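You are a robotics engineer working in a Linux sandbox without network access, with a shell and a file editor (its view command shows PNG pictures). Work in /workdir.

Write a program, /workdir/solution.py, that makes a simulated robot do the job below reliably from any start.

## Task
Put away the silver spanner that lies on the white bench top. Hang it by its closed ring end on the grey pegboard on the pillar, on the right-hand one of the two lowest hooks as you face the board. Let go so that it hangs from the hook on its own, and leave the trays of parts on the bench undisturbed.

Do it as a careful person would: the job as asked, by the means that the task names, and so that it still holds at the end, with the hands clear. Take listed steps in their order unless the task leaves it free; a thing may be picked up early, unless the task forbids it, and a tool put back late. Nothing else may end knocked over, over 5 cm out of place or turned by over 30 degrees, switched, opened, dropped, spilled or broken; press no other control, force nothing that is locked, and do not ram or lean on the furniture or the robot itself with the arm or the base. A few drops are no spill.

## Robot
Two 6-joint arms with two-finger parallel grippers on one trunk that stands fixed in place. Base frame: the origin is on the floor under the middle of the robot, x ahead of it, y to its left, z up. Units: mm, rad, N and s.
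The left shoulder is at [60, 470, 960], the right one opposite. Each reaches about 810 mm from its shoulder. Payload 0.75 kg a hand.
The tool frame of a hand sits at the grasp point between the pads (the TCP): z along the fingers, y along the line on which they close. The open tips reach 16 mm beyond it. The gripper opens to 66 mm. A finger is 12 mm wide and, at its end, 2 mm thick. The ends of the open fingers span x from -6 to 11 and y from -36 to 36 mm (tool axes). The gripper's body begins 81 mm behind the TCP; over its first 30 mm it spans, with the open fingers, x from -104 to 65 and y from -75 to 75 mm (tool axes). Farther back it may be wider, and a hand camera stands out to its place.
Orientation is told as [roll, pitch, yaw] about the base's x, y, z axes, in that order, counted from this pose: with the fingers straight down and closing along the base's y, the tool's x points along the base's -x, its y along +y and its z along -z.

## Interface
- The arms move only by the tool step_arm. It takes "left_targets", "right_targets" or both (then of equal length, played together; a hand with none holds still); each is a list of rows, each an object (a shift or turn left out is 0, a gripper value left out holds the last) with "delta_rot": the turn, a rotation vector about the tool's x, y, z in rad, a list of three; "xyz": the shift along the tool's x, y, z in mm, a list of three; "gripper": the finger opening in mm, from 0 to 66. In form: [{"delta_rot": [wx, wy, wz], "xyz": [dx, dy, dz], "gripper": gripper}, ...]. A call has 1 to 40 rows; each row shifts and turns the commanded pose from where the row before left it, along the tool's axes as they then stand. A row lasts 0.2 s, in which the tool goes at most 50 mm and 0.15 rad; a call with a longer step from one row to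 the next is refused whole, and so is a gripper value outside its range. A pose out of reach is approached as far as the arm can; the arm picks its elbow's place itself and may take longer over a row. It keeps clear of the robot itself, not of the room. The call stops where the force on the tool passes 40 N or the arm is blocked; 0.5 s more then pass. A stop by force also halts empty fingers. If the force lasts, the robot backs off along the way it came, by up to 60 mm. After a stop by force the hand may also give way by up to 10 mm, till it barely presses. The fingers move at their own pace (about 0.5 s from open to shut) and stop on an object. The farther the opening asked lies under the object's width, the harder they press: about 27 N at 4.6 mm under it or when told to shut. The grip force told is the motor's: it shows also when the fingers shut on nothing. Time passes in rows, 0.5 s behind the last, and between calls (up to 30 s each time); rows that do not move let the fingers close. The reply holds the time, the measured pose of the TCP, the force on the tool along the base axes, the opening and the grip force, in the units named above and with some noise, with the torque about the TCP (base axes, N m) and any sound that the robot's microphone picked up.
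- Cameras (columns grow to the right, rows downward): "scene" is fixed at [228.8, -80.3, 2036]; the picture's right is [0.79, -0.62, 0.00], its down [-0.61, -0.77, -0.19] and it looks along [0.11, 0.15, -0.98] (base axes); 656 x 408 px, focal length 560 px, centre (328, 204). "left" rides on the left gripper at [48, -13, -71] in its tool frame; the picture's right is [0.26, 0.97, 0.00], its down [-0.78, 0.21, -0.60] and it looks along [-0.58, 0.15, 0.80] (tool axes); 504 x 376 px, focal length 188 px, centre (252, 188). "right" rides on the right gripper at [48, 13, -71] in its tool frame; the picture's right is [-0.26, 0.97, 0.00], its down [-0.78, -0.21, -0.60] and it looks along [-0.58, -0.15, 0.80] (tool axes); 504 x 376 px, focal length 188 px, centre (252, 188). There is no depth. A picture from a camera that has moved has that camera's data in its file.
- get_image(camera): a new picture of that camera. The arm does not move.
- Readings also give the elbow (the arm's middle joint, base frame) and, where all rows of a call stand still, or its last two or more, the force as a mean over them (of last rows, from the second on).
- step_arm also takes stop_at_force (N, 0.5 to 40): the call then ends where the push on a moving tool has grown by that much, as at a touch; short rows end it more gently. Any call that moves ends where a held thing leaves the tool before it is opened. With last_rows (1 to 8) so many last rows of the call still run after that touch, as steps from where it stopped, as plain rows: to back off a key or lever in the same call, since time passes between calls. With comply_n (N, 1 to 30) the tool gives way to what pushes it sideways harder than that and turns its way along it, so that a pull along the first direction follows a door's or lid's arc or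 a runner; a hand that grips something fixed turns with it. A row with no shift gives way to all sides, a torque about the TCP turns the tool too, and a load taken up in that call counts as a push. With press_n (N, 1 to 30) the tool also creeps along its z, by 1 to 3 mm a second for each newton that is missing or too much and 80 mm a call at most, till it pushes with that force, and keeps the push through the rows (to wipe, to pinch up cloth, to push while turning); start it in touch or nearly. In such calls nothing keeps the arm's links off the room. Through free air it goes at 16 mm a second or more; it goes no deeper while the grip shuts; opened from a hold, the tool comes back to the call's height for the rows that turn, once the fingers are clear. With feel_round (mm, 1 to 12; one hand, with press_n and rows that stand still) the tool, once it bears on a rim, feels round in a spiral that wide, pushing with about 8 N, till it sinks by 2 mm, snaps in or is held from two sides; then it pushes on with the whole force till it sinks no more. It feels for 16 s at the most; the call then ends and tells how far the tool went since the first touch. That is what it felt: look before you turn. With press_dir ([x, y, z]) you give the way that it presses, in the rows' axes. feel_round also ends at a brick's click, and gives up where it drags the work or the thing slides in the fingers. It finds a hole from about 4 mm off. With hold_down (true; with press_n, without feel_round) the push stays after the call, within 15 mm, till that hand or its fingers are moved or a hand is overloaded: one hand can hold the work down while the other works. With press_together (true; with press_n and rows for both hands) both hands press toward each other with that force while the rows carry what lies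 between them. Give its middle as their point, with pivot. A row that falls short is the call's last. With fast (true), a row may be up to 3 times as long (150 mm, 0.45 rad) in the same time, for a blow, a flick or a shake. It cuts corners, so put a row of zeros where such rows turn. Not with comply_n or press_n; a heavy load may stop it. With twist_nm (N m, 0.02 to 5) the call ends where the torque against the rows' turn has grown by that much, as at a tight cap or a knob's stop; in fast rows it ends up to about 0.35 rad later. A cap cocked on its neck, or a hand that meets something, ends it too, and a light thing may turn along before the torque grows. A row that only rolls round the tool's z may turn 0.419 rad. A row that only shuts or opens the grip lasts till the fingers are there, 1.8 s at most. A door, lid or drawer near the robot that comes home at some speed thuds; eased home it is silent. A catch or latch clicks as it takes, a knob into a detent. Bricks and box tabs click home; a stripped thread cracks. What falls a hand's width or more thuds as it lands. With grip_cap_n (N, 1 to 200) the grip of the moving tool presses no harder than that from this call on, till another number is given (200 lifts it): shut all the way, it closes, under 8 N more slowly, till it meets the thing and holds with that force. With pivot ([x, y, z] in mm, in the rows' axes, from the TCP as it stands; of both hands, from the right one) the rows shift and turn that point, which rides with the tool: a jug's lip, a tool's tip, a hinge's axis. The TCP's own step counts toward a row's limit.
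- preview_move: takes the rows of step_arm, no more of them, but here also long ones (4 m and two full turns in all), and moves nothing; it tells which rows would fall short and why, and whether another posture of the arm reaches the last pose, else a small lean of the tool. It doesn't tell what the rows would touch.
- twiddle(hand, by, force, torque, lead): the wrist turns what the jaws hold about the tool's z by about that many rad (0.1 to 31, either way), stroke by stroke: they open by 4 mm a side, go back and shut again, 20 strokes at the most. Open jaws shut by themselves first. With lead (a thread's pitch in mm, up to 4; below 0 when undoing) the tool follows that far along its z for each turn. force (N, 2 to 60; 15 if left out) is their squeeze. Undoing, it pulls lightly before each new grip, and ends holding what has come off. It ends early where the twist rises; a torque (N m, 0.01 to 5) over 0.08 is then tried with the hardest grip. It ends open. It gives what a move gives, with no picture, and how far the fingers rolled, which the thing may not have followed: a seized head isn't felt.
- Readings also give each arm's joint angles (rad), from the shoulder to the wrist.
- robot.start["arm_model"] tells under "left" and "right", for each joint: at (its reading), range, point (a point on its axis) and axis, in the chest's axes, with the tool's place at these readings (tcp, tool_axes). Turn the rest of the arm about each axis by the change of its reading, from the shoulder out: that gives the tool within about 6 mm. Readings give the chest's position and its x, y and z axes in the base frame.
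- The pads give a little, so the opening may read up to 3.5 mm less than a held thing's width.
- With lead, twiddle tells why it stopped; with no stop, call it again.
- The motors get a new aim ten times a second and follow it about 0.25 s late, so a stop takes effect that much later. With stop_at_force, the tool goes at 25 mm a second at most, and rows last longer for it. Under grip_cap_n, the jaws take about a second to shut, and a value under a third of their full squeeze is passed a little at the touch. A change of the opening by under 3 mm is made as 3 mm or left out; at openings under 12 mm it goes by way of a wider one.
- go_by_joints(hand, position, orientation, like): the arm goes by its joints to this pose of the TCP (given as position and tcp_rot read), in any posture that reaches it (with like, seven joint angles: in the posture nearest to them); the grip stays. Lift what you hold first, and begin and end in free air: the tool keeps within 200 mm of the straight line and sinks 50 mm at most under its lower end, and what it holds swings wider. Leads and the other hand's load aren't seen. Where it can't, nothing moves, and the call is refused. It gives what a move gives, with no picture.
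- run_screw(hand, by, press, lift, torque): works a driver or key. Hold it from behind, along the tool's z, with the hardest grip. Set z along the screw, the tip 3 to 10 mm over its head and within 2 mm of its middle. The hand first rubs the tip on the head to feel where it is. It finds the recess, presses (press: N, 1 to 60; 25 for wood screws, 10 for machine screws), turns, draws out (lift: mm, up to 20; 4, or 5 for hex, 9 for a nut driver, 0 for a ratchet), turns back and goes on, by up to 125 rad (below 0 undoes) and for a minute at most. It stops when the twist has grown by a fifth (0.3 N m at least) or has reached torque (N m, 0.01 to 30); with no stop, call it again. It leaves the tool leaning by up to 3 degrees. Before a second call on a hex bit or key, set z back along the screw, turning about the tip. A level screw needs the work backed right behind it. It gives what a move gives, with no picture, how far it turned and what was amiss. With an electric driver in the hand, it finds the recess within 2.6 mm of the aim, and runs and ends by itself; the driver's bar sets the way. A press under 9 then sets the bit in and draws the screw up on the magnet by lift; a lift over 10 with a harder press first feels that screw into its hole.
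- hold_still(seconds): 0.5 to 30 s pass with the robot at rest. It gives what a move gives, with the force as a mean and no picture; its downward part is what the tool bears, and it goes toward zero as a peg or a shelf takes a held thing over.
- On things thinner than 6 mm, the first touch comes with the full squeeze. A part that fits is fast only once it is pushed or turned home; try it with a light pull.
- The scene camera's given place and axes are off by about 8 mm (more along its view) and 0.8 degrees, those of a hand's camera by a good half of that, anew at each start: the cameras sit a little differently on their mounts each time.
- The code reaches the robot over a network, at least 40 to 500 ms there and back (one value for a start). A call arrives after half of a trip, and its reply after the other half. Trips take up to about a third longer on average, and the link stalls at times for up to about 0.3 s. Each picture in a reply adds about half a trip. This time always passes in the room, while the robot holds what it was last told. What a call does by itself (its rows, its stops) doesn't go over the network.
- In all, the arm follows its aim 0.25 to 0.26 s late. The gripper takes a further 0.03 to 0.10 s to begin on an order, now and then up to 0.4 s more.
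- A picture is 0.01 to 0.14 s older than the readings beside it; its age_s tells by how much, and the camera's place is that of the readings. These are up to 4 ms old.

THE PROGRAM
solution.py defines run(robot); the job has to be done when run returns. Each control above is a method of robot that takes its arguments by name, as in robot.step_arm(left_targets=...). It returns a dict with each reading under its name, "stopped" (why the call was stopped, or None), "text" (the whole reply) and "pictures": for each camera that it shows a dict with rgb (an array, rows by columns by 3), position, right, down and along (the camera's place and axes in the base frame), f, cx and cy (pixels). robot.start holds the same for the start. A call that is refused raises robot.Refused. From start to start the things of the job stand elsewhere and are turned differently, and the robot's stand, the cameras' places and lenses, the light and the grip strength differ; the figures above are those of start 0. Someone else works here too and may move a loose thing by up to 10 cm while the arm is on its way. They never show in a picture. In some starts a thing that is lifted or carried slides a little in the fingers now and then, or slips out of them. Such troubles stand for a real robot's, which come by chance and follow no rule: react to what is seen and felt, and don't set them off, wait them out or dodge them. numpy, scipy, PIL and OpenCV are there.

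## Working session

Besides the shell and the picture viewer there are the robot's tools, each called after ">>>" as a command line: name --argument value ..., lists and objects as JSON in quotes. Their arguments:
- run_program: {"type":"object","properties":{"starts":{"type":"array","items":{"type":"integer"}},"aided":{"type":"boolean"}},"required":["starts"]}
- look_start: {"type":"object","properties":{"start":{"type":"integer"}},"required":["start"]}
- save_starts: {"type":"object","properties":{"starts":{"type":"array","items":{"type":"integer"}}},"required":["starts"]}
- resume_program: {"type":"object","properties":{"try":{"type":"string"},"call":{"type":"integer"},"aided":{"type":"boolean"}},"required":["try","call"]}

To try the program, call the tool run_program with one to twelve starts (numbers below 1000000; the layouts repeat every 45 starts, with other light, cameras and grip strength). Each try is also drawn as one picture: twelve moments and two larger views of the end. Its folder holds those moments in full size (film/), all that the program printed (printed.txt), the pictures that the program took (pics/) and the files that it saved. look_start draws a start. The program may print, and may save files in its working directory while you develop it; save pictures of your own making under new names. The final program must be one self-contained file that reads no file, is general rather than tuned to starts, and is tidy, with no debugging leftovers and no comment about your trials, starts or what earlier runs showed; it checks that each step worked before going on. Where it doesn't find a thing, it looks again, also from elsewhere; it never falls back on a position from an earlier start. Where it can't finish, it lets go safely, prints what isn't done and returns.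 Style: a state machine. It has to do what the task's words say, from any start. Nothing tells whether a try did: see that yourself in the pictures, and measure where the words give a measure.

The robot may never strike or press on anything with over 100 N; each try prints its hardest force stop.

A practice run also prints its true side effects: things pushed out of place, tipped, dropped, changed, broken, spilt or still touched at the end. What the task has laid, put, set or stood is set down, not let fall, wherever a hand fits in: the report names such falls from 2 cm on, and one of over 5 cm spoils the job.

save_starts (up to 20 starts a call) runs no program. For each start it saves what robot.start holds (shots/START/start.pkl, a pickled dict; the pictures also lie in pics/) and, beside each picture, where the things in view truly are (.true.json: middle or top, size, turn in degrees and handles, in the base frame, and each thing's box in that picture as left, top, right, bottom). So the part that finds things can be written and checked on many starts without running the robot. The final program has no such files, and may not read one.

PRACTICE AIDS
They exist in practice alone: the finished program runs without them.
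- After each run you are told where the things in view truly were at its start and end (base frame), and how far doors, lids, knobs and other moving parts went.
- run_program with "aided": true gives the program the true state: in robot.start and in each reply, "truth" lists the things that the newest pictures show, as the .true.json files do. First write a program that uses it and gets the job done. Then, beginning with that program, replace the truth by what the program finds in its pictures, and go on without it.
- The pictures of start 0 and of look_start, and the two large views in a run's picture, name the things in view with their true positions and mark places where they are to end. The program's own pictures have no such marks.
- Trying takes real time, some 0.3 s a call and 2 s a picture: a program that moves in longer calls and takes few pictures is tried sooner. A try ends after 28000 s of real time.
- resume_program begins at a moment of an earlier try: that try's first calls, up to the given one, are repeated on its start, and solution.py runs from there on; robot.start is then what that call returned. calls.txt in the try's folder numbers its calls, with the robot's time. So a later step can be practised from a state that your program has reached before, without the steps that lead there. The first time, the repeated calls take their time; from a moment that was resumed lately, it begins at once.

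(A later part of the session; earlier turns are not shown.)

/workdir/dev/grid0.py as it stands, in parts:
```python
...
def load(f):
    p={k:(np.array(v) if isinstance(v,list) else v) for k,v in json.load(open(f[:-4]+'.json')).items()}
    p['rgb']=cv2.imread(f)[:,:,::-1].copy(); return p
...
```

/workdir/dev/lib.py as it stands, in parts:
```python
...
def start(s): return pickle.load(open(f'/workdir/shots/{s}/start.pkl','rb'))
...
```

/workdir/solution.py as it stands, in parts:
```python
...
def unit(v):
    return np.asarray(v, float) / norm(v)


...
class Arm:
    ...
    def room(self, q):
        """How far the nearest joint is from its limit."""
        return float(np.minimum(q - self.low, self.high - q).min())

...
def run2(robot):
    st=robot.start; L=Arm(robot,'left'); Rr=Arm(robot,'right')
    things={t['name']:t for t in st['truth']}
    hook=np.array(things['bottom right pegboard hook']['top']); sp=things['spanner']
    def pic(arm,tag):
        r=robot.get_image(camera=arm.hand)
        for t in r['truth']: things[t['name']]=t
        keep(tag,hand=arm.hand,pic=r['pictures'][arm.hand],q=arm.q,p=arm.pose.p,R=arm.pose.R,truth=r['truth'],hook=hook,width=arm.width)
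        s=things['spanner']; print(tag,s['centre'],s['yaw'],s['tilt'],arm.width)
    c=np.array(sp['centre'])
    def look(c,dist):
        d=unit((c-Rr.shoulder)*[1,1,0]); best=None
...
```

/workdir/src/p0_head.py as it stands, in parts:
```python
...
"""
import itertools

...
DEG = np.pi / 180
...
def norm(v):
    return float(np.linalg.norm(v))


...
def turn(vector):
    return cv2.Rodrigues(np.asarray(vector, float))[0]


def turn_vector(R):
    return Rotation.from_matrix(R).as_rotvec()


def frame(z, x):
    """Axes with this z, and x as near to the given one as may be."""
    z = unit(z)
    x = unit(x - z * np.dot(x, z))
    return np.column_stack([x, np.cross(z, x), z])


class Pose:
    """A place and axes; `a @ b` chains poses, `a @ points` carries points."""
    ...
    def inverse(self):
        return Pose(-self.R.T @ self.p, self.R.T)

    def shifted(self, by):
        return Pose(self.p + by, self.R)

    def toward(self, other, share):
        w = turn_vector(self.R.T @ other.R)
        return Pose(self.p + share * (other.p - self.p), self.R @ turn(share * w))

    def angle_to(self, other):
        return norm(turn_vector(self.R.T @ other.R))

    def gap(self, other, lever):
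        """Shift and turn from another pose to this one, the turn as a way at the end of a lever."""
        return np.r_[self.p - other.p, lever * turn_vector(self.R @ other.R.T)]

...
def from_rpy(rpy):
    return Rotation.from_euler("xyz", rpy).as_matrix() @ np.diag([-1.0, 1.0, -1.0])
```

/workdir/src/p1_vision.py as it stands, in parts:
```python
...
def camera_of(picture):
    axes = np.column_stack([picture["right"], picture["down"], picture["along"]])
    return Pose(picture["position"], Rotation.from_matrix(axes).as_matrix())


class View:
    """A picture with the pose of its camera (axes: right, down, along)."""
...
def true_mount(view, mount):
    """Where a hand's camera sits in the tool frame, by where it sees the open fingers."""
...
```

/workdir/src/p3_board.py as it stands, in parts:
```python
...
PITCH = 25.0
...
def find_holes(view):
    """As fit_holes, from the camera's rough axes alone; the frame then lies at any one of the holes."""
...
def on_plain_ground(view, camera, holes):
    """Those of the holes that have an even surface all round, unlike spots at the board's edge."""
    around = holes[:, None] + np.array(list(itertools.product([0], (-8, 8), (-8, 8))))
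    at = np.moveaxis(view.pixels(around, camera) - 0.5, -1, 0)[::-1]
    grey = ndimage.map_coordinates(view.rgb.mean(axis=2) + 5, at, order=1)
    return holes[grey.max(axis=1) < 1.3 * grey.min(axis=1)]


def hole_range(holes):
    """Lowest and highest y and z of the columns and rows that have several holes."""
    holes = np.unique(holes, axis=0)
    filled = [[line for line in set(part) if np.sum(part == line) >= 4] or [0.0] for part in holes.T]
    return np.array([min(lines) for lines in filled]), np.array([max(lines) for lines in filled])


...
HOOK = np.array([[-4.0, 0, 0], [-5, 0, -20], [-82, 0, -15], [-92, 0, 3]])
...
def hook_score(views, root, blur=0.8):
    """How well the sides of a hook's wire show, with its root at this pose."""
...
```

View /workdir/v/m.png

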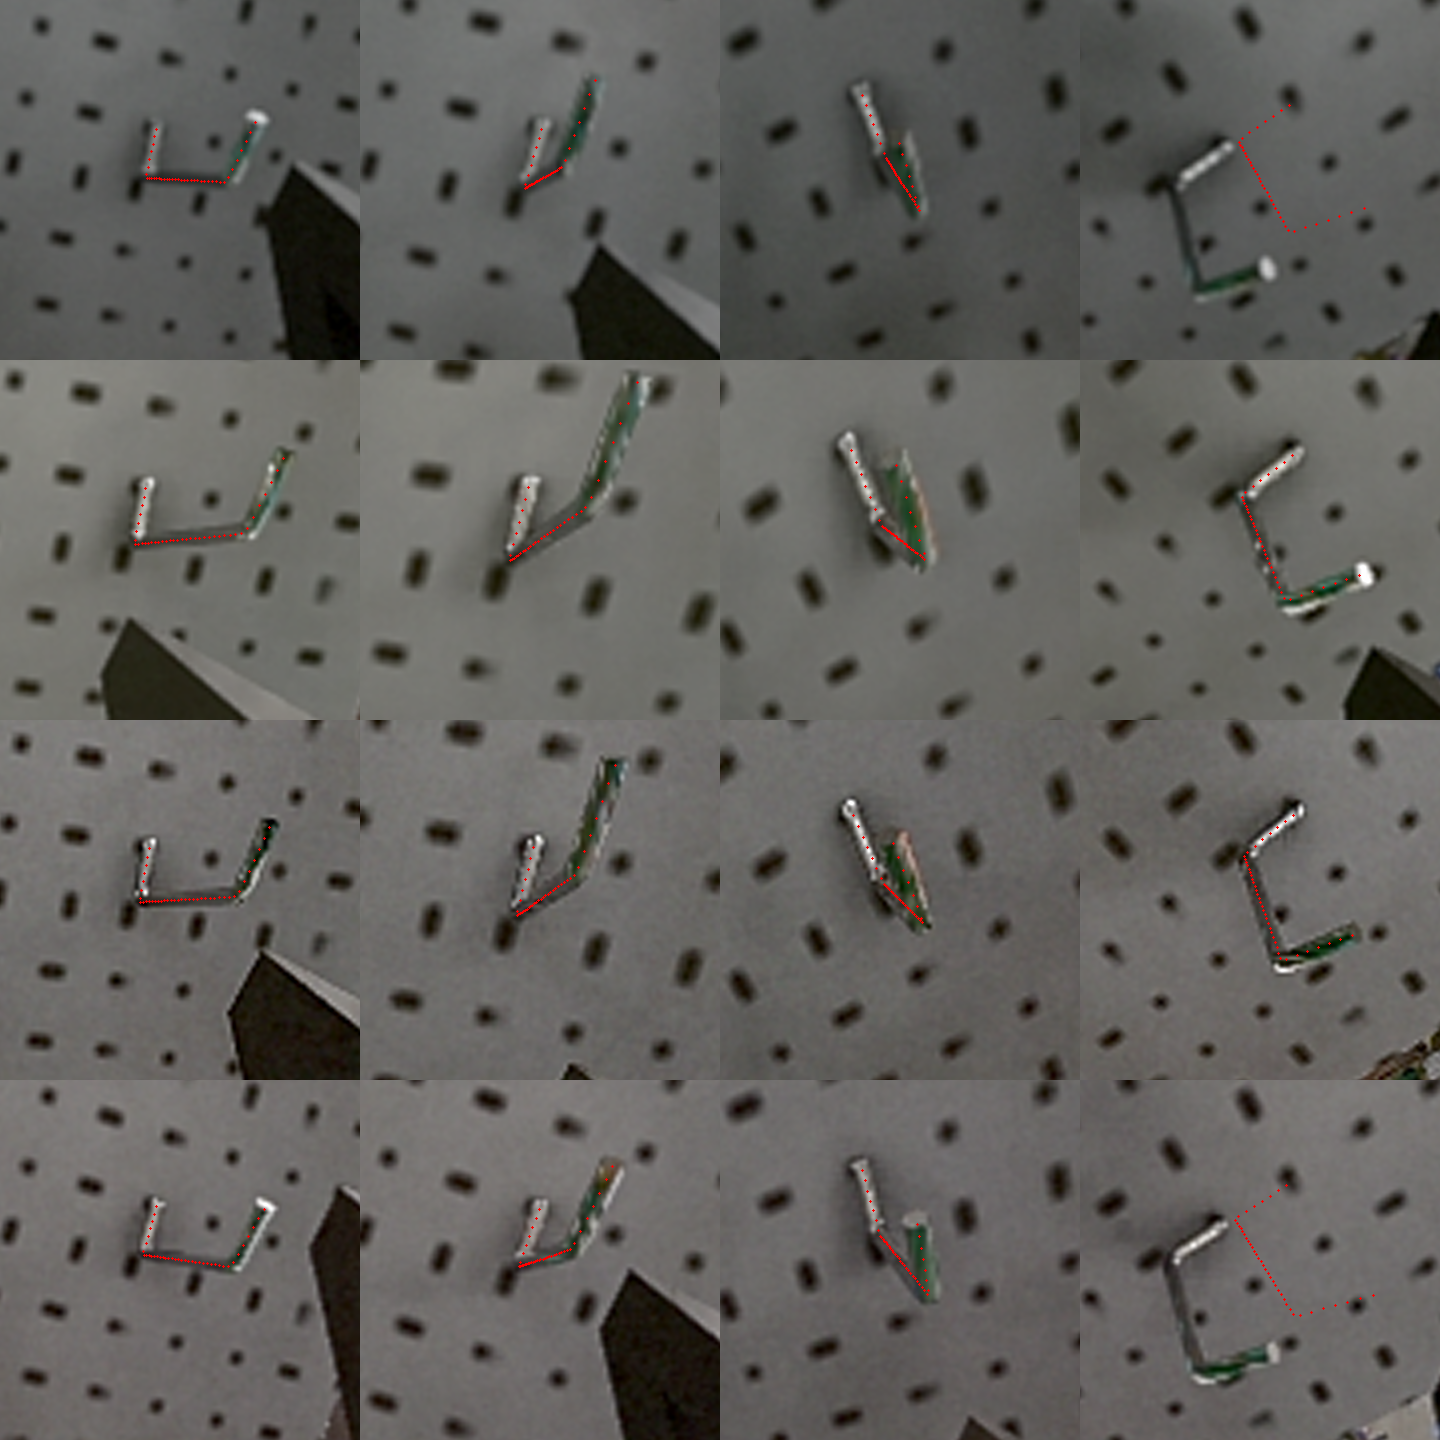

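```bash
cd /workdir; cat > src/p4_arm.py <<'E'
# ---------------------------------------------------------------- the arms

class Trouble(Exception):
    """A step did not work out."""


# Balls (x, y, z, radius) that cover a hand, in its tool frame.
HAND_BALLS = np.array([[4, 28, 5, 12], [4, -28, 5, 12], [0, 38, -40, 25], [0, -38, -40, 25], [0, 50, -95, 28],
                       [0, -50, -95, 28], [50, 0, -90, 28], [-72, 0, -110, 34], [0, 0, -140, 48], [0, 0, -200, 52]])


class Arm:
    """One arm: its kinematics, its camera, and moves that allow for the friction in its joints.

    Joint angles are as the motors read them; the true ones differ by `offsets`. A joint comes to
    rest a little off its command, by an amount that depends on the way it last turned. Both
    amounts are learned from the readings and taken off the following commands.
    """
    MOVING = [0, 1, 3, 4, 5, 6]

    def __init__(self, robot, hand):
        self.robot, self.hand = robot, hand
        model = robot.start["arm_model"][hand]
        point, at = np.array(model["point"]), model["at"]
        self.side = np.sign(model["axis"][0][2])
        self.shoulder = point[1] + robot.start["chest position"]
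        self.upper = turn(-Y * at[1]) @ turn(-Z * self.side * at[0]) @ (point[3] - point[1]) * [1, 0, 1]
        self.fore = norm(point[5] - point[3])
        self.reach = norm(model["tcp"] - point[5])
        self.low, self.high = np.array(model["range"])[self.MOVING].T
        self.offsets = np.zeros(6)
        self.lag_up = np.array([-4, 0, -10, -6, -5, -4]) / 1000
        self.lag_down = np.array([4, 40, 10, 6, 8, 4]) / 1000
        self.load = None
        self.read(robot.start)
        self.command, self.aim = self.chain(self.q)[1], self.q
        picture = robot.start["pictures"][hand]
        self.given_mount = self.command.inverse() @ camera_of(picture)
        self.mount = true_mount(View(picture), self.given_mount)

    def chain(self, angles):
        """The elbow's place and the tool's pose."""
        R = turn(Z * self.side * angles[0]) @ turn(Y * angles[1])
        elbow = self.shoulder + R @ self.upper
        R = R @ turn(Y * angles[2])
        wrist = elbow + R[:, 2] * self.fore
        R = R @ turn(Z * self.side * angles[3]) @ turn(Y * angles[4]) @ turn(Z * self.side * angles[5])
        return elbow, Pose(wrist + R[:, 2] * self.reach, R)

    def forward(self, q):
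        return self.chain(q + self.offsets)[1]

    @property
    def pose(self):
        return self.forward(self.q)

    def postures(self, pose):
        """All joint angles within the limits that give a pose."""
        w = pose.p - pose.R[:, 2] * self.reach - self.shoulder
        upper = norm(self.upper)
        bend = (w @ w - upper ** 2 - self.fore ** 2) / (2 * upper * self.fore)
        if abs(bend) >= 1:
            return []
        bend, crank = np.arccos(bend), np.arctan2(self.upper[0], self.upper[2])
        swing = np.arctan2(w[1], w[0])
        lift = (np.arctan2(norm(w[:2]), w[2]) - crank
                - np.arctan2(self.fore * np.sin(bend), upper + self.fore * np.cos(bend)))
        W = (turn(Z * swing) @ turn(Y * (lift + bend + crank))).T @ pose.R
        found = [np.array([self.side * swing, lift, bend + crank,
                           self.side * np.arctan2(s * W[1, 2], s * W[0, 2]),
                           s * np.arccos(np.clip(W[2, 2], -1, 1)),
                           self.side * np.arctan2(s * W[2, 1], -s * W[2, 0])]) - self.offsets for s in (1, -1)]
        return [q for q in found if self.leeway(q) > 0.04]

    def leeway(self, q):
        """How far the nearest joint is from its limit."""
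        return float(np.minimum(q - self.low, self.high - q).min())

    def strain(self, q):
        """How awkward a posture is: a stretched elbow, a straight wrist, a joint near its limit."""
        return (np.maximum(0, [(1.15 - q[2]) / 0.1, (0.4 - abs(q[4])) / 0.15, (0.4 - self.leeway(q)) / 0.15]) ** 2).sum()

    def balls(self, q):
        """Middles and radii of balls that cover the arm, its hand and what that holds."""
        elbow, tool = self.chain(q + self.offsets)
        wrist = tool.p - tool.R[:, 2] * self.reach
        middles = [(self.shoulder + elbow) / 2, *np.linspace(elbow, wrist, 5)[:4], *(tool @ HAND_BALLS[:, :3])]
        radii = [45, 55, 45, 40, 45, *HAND_BALLS[:, 3]]
        if self.load:
            middles += list(tool @ self.load @ np.outer([-76, -40, 40, 74], X))
            radii += [15] * 4
        return np.array(middles), np.array(radii)

    def angles_at(self, pose, near):
        """The joint angles behind a pose reading, which is steadier than their own readings."""
        return least_squares(lambda q: np.r_[self.chain(q)[1].gap(pose, 200), 10 * (q - near)], near).x

    def read(self, reply):
        hand = self.hand
        pose = Pose(reply[hand + "_position"], from_rpy(reply[hand + "_tcp_rot"]))
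        self.q = self.angles_at(pose, np.array(reply[hand + "_joint angles"])[self.MOVING])
        self.width = reply[hand + "_gripper_width"]
        self.force = np.array(reply[hand + "_ft_force"])

    def look(self):
        picture = self.robot.get_image(camera=self.hand)["pictures"][self.hand]
        self.q = self.angles_at(camera_of(picture) @ self.given_mount.inverse(), self.q)
        return View(picture, self.pose @ self.mount)

    def looking(self, eye, target, up):
        """The tool's pose with its camera at `eye` and the target just over the fingertips in the picture."""
        R = frame(target - eye, up) @ turn(Y * 14 * DEG)
        return Pose(eye - R @ self.mount.p, R)

    def send(self, rows):
        for first in range(0, len(rows), 40):
            try:
                reply = self.robot.step_arm(**{self.hand + "_targets": rows[first:first + 40]})
            except self.robot.Refused as why:
                raise Trouble(f"a move of the {self.hand} arm was refused: {why}")
            self.read(reply)
            if reply["stopped"]:
                self.command, self.aim = self.chain(self.q)[1], self.q
                raise Trouble(f"the {self.hand} arm stopped: {reply['stopped']}")

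    def follow(self, path, learn=True):
        """Run through a list of joint angles, one to a row."""
        rows, last, lag = [], self.q, self.q - self.aim
        way = np.zeros(6)
        for q, ahead in zip(path, path[1:] + path[-1:]):
            moves = np.abs(ahead - last) > 0.0015
            way = np.where(moves, np.sign(ahead - last), way)
            lag = np.where(moves, np.where(way > 0, self.lag_up, self.lag_down), lag)
            last = np.where(moves, q, last)
            self.aim = np.clip(q - lag, self.low + 0.01, self.high - 0.01)
            goal, begin = self.chain(self.aim)[1], self.command
            parts = int(max(norm(goal.p - begin.p) / 48, begin.angle_to(goal) / 0.145)) + 1
            for part in range(1, parts + 1):
                reached = begin.toward(goal, part / parts)
                step = self.command.inverse() @ reached
                rows.append({"xyz": step.p.tolist(), "delta_rot": turn_vector(step.R).tolist()})
                self.command = reached
        before = self.q
        self.send(rows + [{}])
        if learn and np.abs(self.q - path[-1]).max() < 0.1:
            miss = np.clip(self.q - path[-1], -0.03, 0.03) * (way != 0)
            moved = np.abs(self.q - before) > 0.02
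            self.lag_up += miss * np.where(way > 0, 1, 0.3 * moved)
            self.lag_down += miss * np.where(way < 0, 1, 0.3 * moved)
            self.lag_up = np.minimum(self.lag_up, self.lag_down)

    @staticmethod
    def eased(rows):
        """Shares of the way for a move that begins and ends gently."""
        rows = int(np.ceil(rows * 1.5)) + 1
        return (1 - np.cos(np.pi * np.arange(1, rows + 1) / rows)) / 2

    def swing(self, goal, speed=38):
        """Go to these joint angles, turning all joints together; the speed is in mm a row."""
        way = [self.forward(q) for q in np.linspace(self.q, goal, 9)]
        length = sum(max(norm(b.p - a.p), 300 * a.angle_to(b)) for a, b in zip(way, way[1:]))
        length = max(length, 200 * np.abs(goal - self.q).max())
        self.follow([self.q + (goal - self.q) * share for share in self.eased(length / speed)])

    def trace(self, poses, q):
        """Joint angles through a list of poses without a jump from q on, or None."""
        path = [q]
        for pose in poses:
            near = [q for q in self.postures(pose) if np.abs(q - path[-1]).max() < 0.7]
            if not near:
                return None
            path += near
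        return path[1:]

    def move(self, goal, speed=25, within=None, learn=True):
        """Go straight to a pose; with `within`, correct until the reading is that near to it."""
        for _ in range(4):
            here = self.pose
            length = max(norm(goal.p - here.p), 300 * here.angle_to(goal))
            path = self.trace([here.toward(goal, share) for share in self.eased(length / speed)], self.q)
            if path is None:
                raise Trouble(f"the {self.hand} arm cannot go straight to {goal.p.round()}")
            self.follow(path, learn)
            if within is None or norm(goal.p - self.pose.p) < within:
                break

    def grip(self, width):
        self.send([{"gripper": float(width)}, {}, {}])


E
cat > src/p5_room.py <<'E'
# ---------------------------------------------------------------- the room

FAR = 3000.0
BENCH_TOP, TRUNK_TOP = 800.0, 890.0


class Room:
    """Where the board is, how the arms are calibrated by it, and what they must keep clear of."""

    def __init__(self, arms):
        self.arms = arms
        self.sightings = []
        self.corner = None
        self.boxes = self.furniture()

    def furniture(self):
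        """Boxes (lowest and highest corner) round the trunk, the mast, the bench and the pillar."""
        boxes = [[[-240, -FAR, 0], [180, FAR, TRUNK_TOP]], [[-175, -45, 0], [-85, 45, FAR]],
                 [[0, -FAR, 0], [FAR, FAR, BENCH_TOP]]]
        if self.corner is None:
            return np.array(boxes + [[[190, -120, 0], [FAR, 380, FAR]]])
        beside_board = [[[-3, -40, -FAR], [FAR, 365, FAR]],     # pillar
                        [[-105, 55, 195], [0, 300, FAR]],       # hooks
                        [[130, -105, 160], [FAR, 0, 320]],      # switches
                        [[275, -FAR, -FAR], [FAR, 0, -180]]]    # trays
        return np.vstack([boxes, np.add(beside_board, self.corner)])

    def clearance(self, arm, q, other_arm=True):
        middles, radii = arm.balls(q)
        outside = np.maximum(self.boxes[:, 0] - middles[:, None], middles[:, None] - self.boxes[:, 1])
        depth = np.minimum(outside.max(axis=2), 0)
        gaps = [(np.linalg.norm(np.maximum(outside, 0), axis=2) + depth).min(axis=1) - radii]
        for other in self.arms:
            if other_arm and other is not arm:
                others, sizes = other.balls(other.q)
                gaps.append((np.linalg.norm(middles[:, None] - others, axis=2) - sizes).min(axis=1) - radii)
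        return float(np.min(gaps))

    def route(self, arm, goal):
        """Joint angles by way of which the arm gets to the goal without coming near anything."""
        def free(a, b, need):
            shares = np.linspace(0, 1, int(np.abs(b - a).max() / 0.06) + 3)[1:]
            return all(self.clearance(arm, a + (b - a) * share) > min(30, need + 150 * share) for share in shares)

        need_here, need_there = (self.clearance(arm, q) - 4 for q in (arm.q, goal))
        middle = (arm.q + goal) / 2
        if free(arm.q, middle, need_here) and free(goal, middle, need_there):
            return [goal]
        random, firsts, lasts = np.random.default_rng(0), [], []
        for spread in np.linspace(0.1, 0.8, 400):
            via = arm.q + (goal - arm.q) * random.random() + spread * random.normal(size=6)
            if arm.leeway(via) < 0.2 or via[2] < 1.0 or self.clearance(arm, via) < 30:
                continue
            out, back = free(arm.q, via, need_here), free(goal, via, need_there)
            if out and back:
                return [via, goal]
            for first, last in [(via, last) for last in lasts if out] + [(first, via) for first in firsts if back]:
                if free(first, last, 30):
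                    return [first, last, goal]
            firsts, lasts = firsts[-5:] + [via] * out, lasts[-5:] + [via] * back
        raise Trouble(f"there is no free way for the {arm.hand} arm")

    def travel(self, arm, goal):
        for _ in range(3):
            for q in self.route(arm, goal):
                arm.swing(q)
                if np.abs(arm.q - q).max() > 0.15:
                    break
            else:
                return
        raise Trouble(f"the {arm.hand} arm does not get to its posture")

    def easiest(self, arm, poses):
        """Of the postures that give one of these poses, the least awkward one in free air."""
        def cost(q):
            return arm.strain(q) + (max(0, 45 - self.clearance(arm, q)) / 10) ** 2 + 0.3 * norm(q - arm.q)

        found = [q for pose in poses for q in arm.postures(pose) if self.clearance(arm, q) > 15]
        if not found:
            raise Trouble(f"the {arm.hand} arm cannot get to {poses[0].p.round()}")
        return min(found, key=cost)

    def sight_board(self, arm):
        """Look at the board and improve the calibration by it; tells whether it was seen."""
        view = arm.look()
        fit = find_holes(view)
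        if fit is None:
            return False
        holes = on_plain_ground(view, *fit)
        shift = np.zeros(3)
        if self.corner is not None:
            shift = np.round((view.camera.p - fit[0].p - self.corner) / PITCH) * [0, PITCH, PITCH]
        view.camera = fit[0].shifted(shift)
        self.sightings.append(Sighting(arm, arm.q, view, holes + shift))
        own = [sighting for sighting in self.sightings if sighting.arm is arm]
        lowest = hole_range(np.vstack([sighting.holes for sighting in own]))[0]
        for sighting in own:
            sighting.view.camera = sighting.view.camera.shifted(-lowest)
            sighting.holes[:] -= lowest
        self.calibrate()
        return True

    def calibrate(self):
        """Fit the board's place and both arms' joint offsets to all sightings."""
        usual = np.tile([0.7, 0.7, 0.7, 3.0, 1.5, 3.0], 2) * DEG

        def misses(x):
            offsets = dict(zip(self.arms, (x[3:] * usual).reshape(2, 6)))
            gaps = [(arm.chain(q + offsets[arm])[1] @ arm.mount).gap(view.camera.shifted(x[:3]), 180) / 1.5
                    for arm, q, view, _ in self.sightings]
            return np.r_[np.ravel(gaps), x[3:]]

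        x = least_squares(misses, np.zeros(15)).x
        self.corner = x[:3]
        for arm, offsets in zip(self.arms, (x[3:] * usual).reshape(2, 6)):
            arm.offsets = offsets
        self.boxes = self.furniture()


Sighting = namedtuple("Sighting", "arm q view holes")


E
sed -i 's/^import itertools$/import itertools\nfrom collections import namedtuple/' src/p0_head.py
cat > dev/t_ho.py <<'E'
exec(open('dev/lib.py').read())
class Rb: pass
rb=Rb(); rb.start=start(0); L=Arm(rb,'left'); R=Arm(rb,'right'); room=Room([L,R])
def gr(sg,t):
    Rm=frame(-Z,sg*X)@turn(-Y*t*DEG); return Pose([20,0,-4]-Rm@np.array([9*min(1,t/10),0,16]),Rm)
GL=Pose([-33,0,0],frame(Z,-X)@turn(Y*15*DEG))
print(GL.inverse()@np.array([RING_X,0,0]))
for hx,hy in ((229,141),(429,141),(429,41)):
  room.corner=np.array([hx+54,hy-75,1016.5]); room.boxes=room.furniture()
  for sg,t in itertools.product((1,-1),(0,30)):
    G=gr(sg,t); res=[]
    for x,y,z,yaw,pit,roll in itertools.product((120,170,220),(0,),(1100,1180),(-20,0,20),(-20,0,20),range(0,360,45)):
        d=turn(Z*yaw*DEG)@turn(X*pit*DEG)@-Y
        S=Pose([x,y,z],frame(d,-Z)@turn(Z*roll*DEG))
        c=0;qs=[]
        for arm,g in((L,GL),(R,G)):
            o=[(arm.strain(q)+arm.strain(p[0])+(max(0,45-room.clearance(arm,q,False))/10)**2+.1*np.sum(q[3:]**2),q) for q in arm.postures(S@g) for p in [arm.trace([S@g@Pose([0,0,-70])],q)] if p]
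            if not o: c=1e9;break
            a=min(o,key=lambda a:a[0]); c+=a[0]; qs.append(a[1])
        res.append((c,(x,z,yaw,pit,roll),qs))
    res.sort(key=lambda r:r[0])
    print(hx,hy,sg,t)
    for r in res[:2]+[r for r in res if r[1][2:4]==(0,0)][:2]: print('   ',round(r[0],2),r[1],*r[2])
E
python3 dev/t_ho.py
```

```text
[41.53  0.   11.13]
229 141 1 0
    0.53 (120, 1100, 20, 0, 90) [ 1.53 -0.09  2.24  0.08 -0.58  1.5 ] [ 1.07  0.01  2.12 -1.13 -0.98 -0.7 ]
    0.55 (170, 1100, 20, -20, 225) [ 1.46  0.09  2.25  0.5  -1.   -1.1 ] [ 1.05 -0.08  1.91  1.33  0.83  0.74]
    0.71 (120, 1100, 0, 0, 270) [ 1.42 -0.1   2.25  0.21 -0.59 -1.74] [ 1.42 -0.16  2.31 -0.27 -0.6   1.8 ]
    0.78 (120, 1100, 0, 0, 315) [ 1.4  -0.07  2.27  0.03 -0.81 -2.36] [ 1.4  -0.12  2.34 -0.29 -0.66  1.02]
229 141 1 30
    0.59 (120, 1100, 0, 0, 270) [ 1.42 -0.1   2.25  0.21 -0.59 -1.74] [ 1.78 -0.07  2.22  1.03 -0.9   0.77]
    0.64 (120, 1100, 20, 20, 180) [ 1.57 -0.14  1.99 -0.69  0.46  0.84] [ 1.1  -0.13  2.09  1.71  0.81  1.19]
    0.59 (120, 1100, 0, 0, 270) [ 1.42 -0.1   2.25  0.21 -0.59 -1.74] [ 1.78 -0.07  2.22  1.03 -0.9   0.77]
    1.04 (120, 1100, 0, 0, 135) [ 1.31 -0.11  2.21 -0.97 -0.54  1.61] [ 1.1  -0.1   1.94 -1.82 -0.82 -0.75]
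229 141 -1 0
    0.43 (120, 1100, 20, -20, 135) [ 1.54  0.06  2.29  0.16 -0.94  0.62] [ 1.13 -0.08  1.92  1.34  0.76 -0.81]
    0.44 (120, 1180, 20, -20, 180) [ 1.59 -0.12  2.15  0.62 -0.65 -0.55] [ 1.16 -0.14  1.7   1.07  0.83 -1.2 ]
    0.57 (120, 1100, 0, 0, 270) [ 1.42 -0.1   2.25  0.21 -0.59 -1.74] [ 1.42 -0.16  2.31 -0.27 -0.6  -1.34]
    0.8 (120, 1100, 0, 0, 135) [ 1.31 -0.11  2.21 -0.97 -0.54  1.61] [ 1.29 -0.16  2.26 -0.52 -0.59  1.23]
229 141 -1 30
    0.17 (120, 1100, 0, -20, 180) [ 1.36  0.04  2.29 -0.28 -0.87  0.2 ] [ 1.35 -0.1   2.29 -0.3  -0.83  0.24]
    0.31 (120, 1100, 20, -20, 135) [ 1.54  0.06  2.29  0.16 -0.94  0.62] [ 1.3  -0.13  2.24 -0.45 -0.63  1.11]
    0.65 (120, 1100, 0, 0, 270) [ 1.42 -0.1   2.25  0.21 -0.59 -1.74] [ 1.11  0.01  2.13 -1.23 -1.08 -0.65]
    0.78 (120, 1100, 0, 0, 135) [ 1.31 -0.11  2.21 -0.97 -0.54  1.61] [ 1.56  0.04  2.32  0.38 -1.2   0.58]
429 141 1 0
    0.35 (120, 1180, -20, 0, 270) [ 1.2  -0.15  2.01 -1.04 -0.53 -0.6 ] [ 1.68 -0.22  2.08  1.05 -0.54  0.59]
    0.35 (170, 1180, -20, 0, 270) [ 1.06 -0.08  1.93 -1.18 -0.65 -0.48] [ 1.5  -0.22  2.09  0.79 -0.4   0.82]
    0.61 (170, 1180, 0, 0, 90) [ 1.14 -0.14  2.    1.9   0.74 -0.43] [ 1.1  -0.19  2.05 -1.05 -0.54 -0.59]
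    0.62 (120, 1180, 0, 0, 90) [ 1.29 -0.19  2.06  2.02  0.61 -0.53] [ 1.27 -0.25  2.11 -0.83 -0.41 -0.79]
429 141 1 30
    0.4 (220, 1100, 0, 0, 270) [ 1.1  -0.01  2.14 -0.38 -0.6  -1.25] [ 1.43 -0.08  2.23  0.64 -0.68  1.05]
    0.41 (220, 1180, 0, 0, 270) [ 1.1  -0.12  1.98 -0.64 -0.35 -0.96] [ 1.43 -0.2   2.06  0.95 -0.48  0.67]
    0.4 (220, 1100, 0, 0, 270) [ 1.1  -0.01  2.14 -0.38 -0.6  -1.25] [ 1.43 -0.08  2.23  0.64 -0.68  1.05]
    0.41 (220, 1180, 0, 0, 270) [ 1.1  -0.12  1.98 -0.64 -0.35 -0.96] [ 1.43 -0.2   2.06  0.95 -0.48  0.67]
429 141 -1 0
    0.13 (120, 1180, 0, -20, 180) [ 1.36 -0.13  2.16 -0.38 -0.59  0.34] [ 1.36 -0.25  1.8   0.5   0.42 -0.54]
    0.15 (120, 1180, 0, 20, 180) [ 1.37 -0.19  1.77  0.28  0.63 -0.34] [ 1.35 -0.18  2.23 -0.28 -0.86  0.26]
    0.2 (220, 1100, 0, 0, 225) [ 1.08 -0.02  2.11 -0.76 -0.43 -0.15] [ 1.06 -0.08  2.17 -0.85 -0.72 -0.08]
    0.32 (170, 1100, 0, 0, 225) [ 1.23 -0.08  2.18 -0.42 -0.37 -0.44] [ 1.22 -0.14  2.24 -0.63 -0.63 -0.25]
429 141 -1 30
    0.13 (120, 1180, 0, -20, 180) [ 1.36 -0.13  2.16 -0.38 -0.59  0.34] [ 1.35 -0.23  2.13 -0.43 -0.55  0.41]
    0.17 (120, 1100, 0, -20, 180) [ 1.36  0.04  2.29 -0.28 -0.87  0.2 ] [ 1.35 -0.1   2.29 -0.3  -0.83  0.24]
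    0.5 (170, 1180, 0, 0, 135) [ 1.15 -0.16  1.97  1.6   0.59 -0.93] [ 1.38 -0.12  2.18  0.25 -0.87  0.63]
    0.51 (120, 1180, 0, 0, 135) [ 1.31 -0.21  2.03  1.66  0.44 -0.95] [ 1.56 -0.14  2.2   0.44 -0.93  0.44]
429 41 1 0
    0.35 (120, 1180, -20, 0, 270) [ 1.2  -0.15  2.01 -1.04 -0.53 -0.6 ] [ 1.68 -0.22  2.08  1.05 -0.54  0.59]
    0.35 (170, 1180, -20, 0, 270) [ 1.06 -0.08  1.93 -1.18 -0.65 -0.48] [ 1.5  -0.22  2.09  0.79 -0.4   0.82]
    0.61 (170, 1180, 0, 0, 90) [ 1.14 -0.14  2.    1.9   0.74 -0.43] [ 1.1  -0.19  2.05 -1.05 -0.54 -0.59]
    0.62 (120, 1180, 0, 0, 90) [ 1.29 -0.19  2.06  2.02  0.61 -0.53] [ 1.27 -0.25  2.11 -0.83 -0.41 -0.79]
429 41 1 30
    0.4 (220, 1100, 0, 0, 270) [ 1.1  -0.01  2.14 -0.38 -0.6  -1.25] [ 1.43 -0.08  2.23  0.64 -0.68  1.05]
    0.41 (220, 1180, 0, 0, 270) [ 1.1  -0.12  1.98 -0.64 -0.35 -0.96] [ 1.43 -0.2   2.06  0.95 -0.48  0.67]
    0.4 (220, 1100, 0, 0, 270) [ 1.1  -0.01  2.14 -0.38 -0.6  -1.25] [ 1.43 -0.08  2.23  0.64 -0.68  1.05]
    0.41 (220, 1180, 0, 0, 270) [ 1.1  -0.12  1.98 -0.64 -0.35 -0.96] [ 1.43 -0.2   2.06  0.95 -0.48  0.67]
429 41 -1 0
    0.13 (120, 1180, 0, -20, 180) [ 1.36 -0.13  2.16 -0.38 -0.59  0.34] [ 1.36 -0.25  1.8   0.5   0.42 -0.54]
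    0.15 (120, 1180, 0, 20, 180) [ 1.37 -0.19  1.77  0.28  0.63 -0.34] [ 1.35 -0.18  2.23 -0.28 -0.86  0.26]
    0.2 (220, 1100, 0, 0, 225) [ 1.08 -0.02  2.11 -0.76 -0.43 -0.15] [ 1.06 -0.08  2.17 -0.85 -0.72 -0.08]
    0.32 (170, 1100, 0, 0, 225) [ 1.23 -0.08  2.18 -0.42 -0.37 -0.44] [ 1.22 -0.14  2.24 -0.63 -0.63 -0.25]
429 41 -1 30
    0.13 (120, 1180, 0, -20, 180) [ 1.36 -0.13  2.16 -0.38 -0.59  0.34] [ 1.35 -0.23  2.13 -0.43 -0.55  0.41]
    0.17 (120, 1100, 0, -20, 180) [ 1.36  0.04  2.29 -0.28 -0.87  0.2 ] [ 1.35 -0.1   2.29 -0.3  -0.83  0.24]
    0.5 (170, 1180, 0, 0, 135) [ 1.15 -0.16  1.97  1.6   0.59 -0.93] [ 1.38 -0.12  2.18  0.25 -0.87  0.63]
    0.51 (120, 1180, 0, 0, 135) [ 1.31 -0.21  2.03  1.66  0.44 -0.95] [ 1.56 -0.14  2.2   0.44 -0.93  0.44]
```

```bash
cd /workdir; python3 - <<'E'
s=open('src/p4_arm.py').read()
s=s.replace("rows, last, lag = [], self.q, self.q - self.aim\n","rows, last, lag = [], self.q, np.clip(self.q - self.aim, self.lag_up, self.lag_down)\n")
open('src/p4_arm.py','w').write(s)
s=open('src/p5_room.py').read()
a=s.index('    def easiest'); b=s.index('    def sight_board')
s=s[:a]+'''    def cost(self, arm, q, other_arm=True):
        """How awkward a posture is, and how near it comes to anything."""
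        return arm.strain(q) + (max(0, 45 - self.clearance(arm, q, other_arm)) / 8) ** 2

    def go_to_best(self, arm, choices):
        """Travel to the best of these (pose, drawback) pairs."""
        found = [(drawback + self.cost(arm, q) + 0.3 * norm(q - arm.q), q) for pose, drawback in choices
                 for q in arm.postures(pose) if self.clearance(arm, q) > 15]
        if not found:
            raise Trouble(f"the {arm.hand} arm cannot get to {choices[0][0].p.round()}")
        self.travel(arm, min(found, key=lambda pair: pair[0])[1])

'''+s[b:]
open('src/p5_room.py','w').write(s)
s=open('src/p3_board.py').read()
s=s.replace("(-8, 8), (-8, 8)","(-7, 7), (-7, 7)")
s+='''def find_hook(views, holes):
    """The root of the rightmost hook in the lowest row of hooks, or None."""
    _, (_, width, height) = hole_range(holes)
    roots = np.array(list(itertools.product([0], np.arange(0, width + 1, PITCH), np.arange(0, height + 1, PITCH))))
    scores = np.array([hook_score(views, Pose(root)) for root in roots])
    hooks = roots[scores > max(0.25, 0.55 * scores.max())]
    return min(hooks, key=lambda root: (root[2], root[1]), default=None)


'''
open('src/p3_board.py','w').write(s)
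E
cat > dev/devlog.py <<'E'
# ---- development only
import pickle, time
np.set_printoptions(linewidth=200,suppress=True,precision=2)
LOG=[]; TEXT=[]; THINGS={}; TAG=['']; CLOCK=[0]
def note(*a): TEXT.append(f'[{CLOCK[0]:.0f}] '+' '.join(str(np.round(x,2)) if isinstance(x,(float,np.ndarray)) else str(x) for x in a))
def savelog():
    pickle.dump(LOG,open('log.pkl','wb')); open('log.txt','w').write('\n'.join(TEXT)+'\n')
class Spy:
    def __init__(s,robot):
        s._r=robot; s.start=robot.start; s.Refused=robot.Refused; s._t(robot.start)
    def _t(s,r):
        s.last=r
        if 't' in r: CLOCK[0]=r['t']
        for t in r.get('truth',[]) or []: THINGS[t['name']]=t
        return r
    def __getattr__(s,n): return lambda **k: s._t(getattr(s._r,n)(**k))
_follow=Arm.follow
def _f(self,path,learn=True):
    try: _follow(self,path,learn)
    finally:
        g=self.forward(path[-1])
        note('  mv',self.hand[0],len(path),g.p.round(),'err',(self.pose.p-g.p).round(1),(turn_vector(self.pose.R@g.R.T)/DEG).round(1),'q',self.q.round(2),'lag',((self.q-self.aim)*1000).round(),'F',self.force.round(),'w',self.width)
Arm.follow=_f
_look=Arm.look
def _l(self):
    v=_look(self); r=self.robot.last
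    sp=[t for t in r.get('truth',[]) or [] if t['name']=='spanner']
    LOG.append(dict(tag=TAG[0],hand=self.hand,pic=r['pictures'][self.hand],q=self.q,offsets=self.offsets,tool=(self.pose.p,self.pose.R),cam=(v.camera.p,v.camera.R),width=self.width,sp=sp[0] if sp else None,load=self.load and (self.load.p,self.load.R),t=CLOCK[0]))
    note('look',len(LOG)-1,self.hand,TAG[0],*([sp[0]['centre'],sp[0]['yaw'],sp[0].get('tilt')] if sp else []))
    return v
Arm.look=_l
E
cat > dev/ex4.py <<'E'
LEFT_GRASP=Pose([-33,0,0],frame(Z,-X)@turn(Y*15*DEG))
def ring_pose(p,pitch):
    # spanner pose with its ring at p, the bore pitched down
    R=turn(Y*pitch*DEG)@frame(X,-Z); return Pose(p-R[:,0]*RING_X,R)
def grasps(sp):
    for sg,psi,t,rho in itertools.product((1,-1),range(-20,21,5),range(0,41,5),(-3,0,3)):
        R=frame(-Z,turn(Z*psi*DEG)@(sg*sp.R[:,0]))@turn(-Y*t*DEG)@turn(X*rho*DEG)
        yield Pose(sp@np.array([20,0,-4])-R@np.array([4.5+4.5*min(1,t/10),0,16.5]),R),(psi/12)**2+(t/18)**2+(rho/4)**2,(sg,psi,t,rho)
def run(robot):
    try: run2(Spy(robot))
    except Trouble as e: print('TROUBLE',e)
    finally: savelog()
def run2(robot):
    L=Arm(robot,'left'); R=Arm(robot,'right'); room=Room([L,R])
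    def board(arm,eye,target,roll):
        TAG[0]='board'
        room.go_to_best(arm,[(arm.looking(np.array(eye)+[0,dy,0],target,Z)@Pose([0,0,0],turn(Z*roll*DEG)),(dy/40)**2) for dy in (-80,-40,0,40,80)])
        ok=room.sight_board(arm); note(ok,room.corner,L.offsets/DEG,R.offsets/DEG,len(room.sightings[-1].holes))
    board(R,[50,-90,1230],np.array([420,130,1230]),0)
    board(R,room.corner+[-270,-110,200],room.corner+[0,75,190],-25)
    board(R,room.corner+[-230,-130,120],room.corner+[0,75,190],25)
    def overlook(target,dist):
        ch=[]
        for t,az in itertools.product(range(0,60,5),(-30,0,30)):
            d=turn(Z*az*DEG)@unit((target-R.shoulder)*[1,1,0])
            ch.append((R.looking(target+dist*(Z*np.cos(t*DEG)-d*np.sin(t*DEG)),target,-d*np.cos(t*DEG)-Z*np.sin(t*DEG)),(t/25)**2+(az/30)**2))
        room.go_to_best(R,ch); TAG[0]=f'over{dist}'; return R.look()
    overlook(np.array([room.corner[0]+140,room.corner[1]-300,800]),380)
    board(L,room.corner+[-270,250,200],room.corner+[0,75,190],0)
    board(L,room.corner+[-240,180,140],room.corner+[0,75,190],-25)
    board(L,room.corner+[-230,130,290],room.corner+[0,75,190],20)
    root=find_hook([s.view for s in room.sightings],np.vstack([s.holes for s in room.sightings]))
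    print('hook',root,room.corner+root-[54,0,14.5]-THINGS['bottom right pegboard hook']['top'],L.offsets/DEG,R.offsets/DEG)
    def spanner():
        s=THINGS['spanner']; return Pose(np.array(s['centre'],float)+room.corner+root-[54,0,14.5]-THINGS['bottom right pegboard hook']['top'],turn(Z*s['yaw']*DEG))
    overlook(spanner().p,210)
    def plan(sp):
        o=[(c+room.cost(R,q2)+R.strain(q)+.1*q[5]**2,g,q2,k) for g,c,k in grasps(sp) for q in R.postures(g) for q2 in (R.trace([g.shifted(Z*60)],q) or [])]
        if not o: raise Trouble('no grasp')
        b=min(o,key=lambda b:b[0]); print('grasp',round(b[0],1),b[3],b[2]); return b[1],b[2]
    sp=spanner(); g,q=plan(sp); room.travel(R,q); R.move(g.shifted(Z*60),within=3); TAG[0]='pre'; R.look()
    R.grip(44)
    sp=spanner(); g,q=plan(sp); R.move(g.shifted(Z*20),speed=10,within=1.5); TAG[0]='pre20'; R.look()
    for dz in range(10,-20,-3):
        R.move(g.shifted(Z*dz),speed=5,learn=False)
        if R.pose.p[2]-g.p[2]-dz>3.5: break
    R.follow([R.q],learn=False); note('touch at',R.pose.p-g.p)
    TAG[0]='down'; R.look(); R.grip(0); TAG[0]='shut'; R.look()
    print('width',R.width)
    if R.width<8: return
    sp=sp.shifted(Z*(R.pose.p-g.p)[2]); h=R.pose.inverse()@sp; at=(h@np.array([20,0,0]))*[1,0,1]
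    Rm=frame(h.R[:,2]*[1,0,1],h.R[:,0]*[1,0,1]); R.load=Pose(at-20*Rm[:,0],Rm)
    R.move(g.shifted(Z*40),speed=8,learn=False); R.move(g.shifted(Z*110)); TAG[0]='up'; R.look()
    best=None
    for x,z,yaw,pit,roll in itertools.product((120,190),(1100,1170),(-20,0,20),(-20,0,20),range(0,360,45)):
        S=Pose([x,0,z],frame(turn(Z*yaw*DEG)@turn(X*pit*DEG)@-Y,-Z)@turn(Z*roll*DEG))
        ro=[(room.cost(R,q,False)+.1*norm(q-R.q)**2,q) for q in R.postures(S@R.load.inverse())]
        lo=[(room.cost(L,q,False)+room.cost(L,p,False)+.1*norm(p-L.q)**2,p) for q in L.postures(S@LEFT_GRASP) for p in L.trace([S@LEFT_GRASP@Pose([0,0,-90])],q) or []]
        if ro and lo:
            a=min(ro,key=lambda a:a[0]); b=min(lo,key=lambda a:a[0])
            if best is None or a[0]+b[0]<best[0]: best=(a[0]+b[0],a[1],b[1],(x,z,yaw,pit,roll))
    print('meet',best)
    room.travel(L,best[2]); room.travel(R,best[1])
    for back in (90,45,0):
        L.move(R.pose@R.load@LEFT_GRASP@Pose([0,0,-back]),speed=12,within=2); TAG[0]=f'meet{back}'; L.look(); LOG[-1]['S']=((R.pose@R.load).p,(R.pose@R.load).R)
        if back==45: R.look(); L.grip(44)
    L.grip(0); TAG[0]='both'; L.look(); print('lw',L.width)
    L.load=L.pose.inverse()@R.pose@R.load; R.load=None
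    R.grip(40); R.move(R.pose@Pose([0,0,-90]),speed=15); TAG[0]='mine'; L.look(); R.look()
    room.go_to_best(R,[(Pose([250,-400,1150],from_rpy([0,0,0])),0)])
    tip=room.corner+root+HOOK[3]; d=unit(HOOK[3]-HOOK[2])
    room.go_to_best(L,[(ring_pose(tip+d*30-X*50,45)@LEFT_GRASP,0)])
    TAG[0]='near'; L.look()
    for off,p in (([-25,0,30],45),([-15,0,20],55),([-25,0,5],20)):
        L.move(ring_pose(tip+off,p)@LEFT_GRASP,speed=12,within=1.5); L.look()
E
cat > dev/mk.sh <<'E'
#!/bin/bash
cd /workdir; cat src/p[0-5]*.py dev/devlog.py "$@" > solution.py; python3 -c "import ast;ast.parse(open('solution.py').read())"
E
chmod +x dev/mk.sh; dev/mk.sh dev/ex4.py
```

```text
(no output)
```

>>> run_program --starts '[0]' --aided true

```text
start 0: the program ran to its end; ended at 91 s after 41 calls; force stops 0; side effects: none; picture: runs/009_start0/film.png
truly, at the start (base frame, mm): spanner middle [593.0, -192.0, 804.0], turned -20.0 degrees; bottom right pegboard hook top [429.0, 141.0, 1227.0], turned -90.0 degrees
truly, at the end (base frame, mm): spanner middle [652.0, -165.0, 804.0], turned -19.0 degrees; bottom right pegboard hook top [429.0, 141.0, 1227.0], turned -90.0 degrees; unlocked pin housing middle [810.0, -203.0, 815.0], turned -94.0 degrees; unlocked pin housing middle [811.0, -297.0, 815.0], turned -87.0 degrees; parts tray middle [840.0, -250.0, 808.0], turned -90.0 degrees; unlocked pin housing middle [870.0, -203.0, 815.0], turned -90.0 degrees; unlocked pin housing middle [871.0, -298.0, 815.0], turned -94.0 degrees; unpressed network jack middle [840.0, -443.0, 813.0], turned -94.0 degrees; parts tray middle [840.0, -490.0, 808.0], turned -90.0 degrees; unpressed network jack middle [841.0, -537.0, 813.0], turned -87.0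 degrees; machine fan switch middle [682.0, -10.0, 1255.0], turned to -0.0 degrees (shut 0.0, open 90.0)
truly, parts that move: machine fan switch turns from 0 (shut) to 90 (open) degrees: -0 at the start, -0 to -0 on the way, -0 at the end; aisle fan switch turns from 0 (shut) to 90 (open) degrees: 0 at the start, 0 to 0 on the way, 0 at the end
hook [  0.  75. 225.] [ 0.17 -2.87  2.17] [-0.28  0.37 -0.59  2.18 -0.44 -5.12] [ 1.09  0.56 -0.39 -4.45  0.03  1.98]
grasp 3.7 (-1, 5, 30, -3) [ 0.54  0.73  1.13 -0.35  0.91  0.98]
grasp 3.7 (-1, 5, 30, -3) [ 0.54  0.73  1.13 -0.35  0.91  0.98]
width 0.0
```

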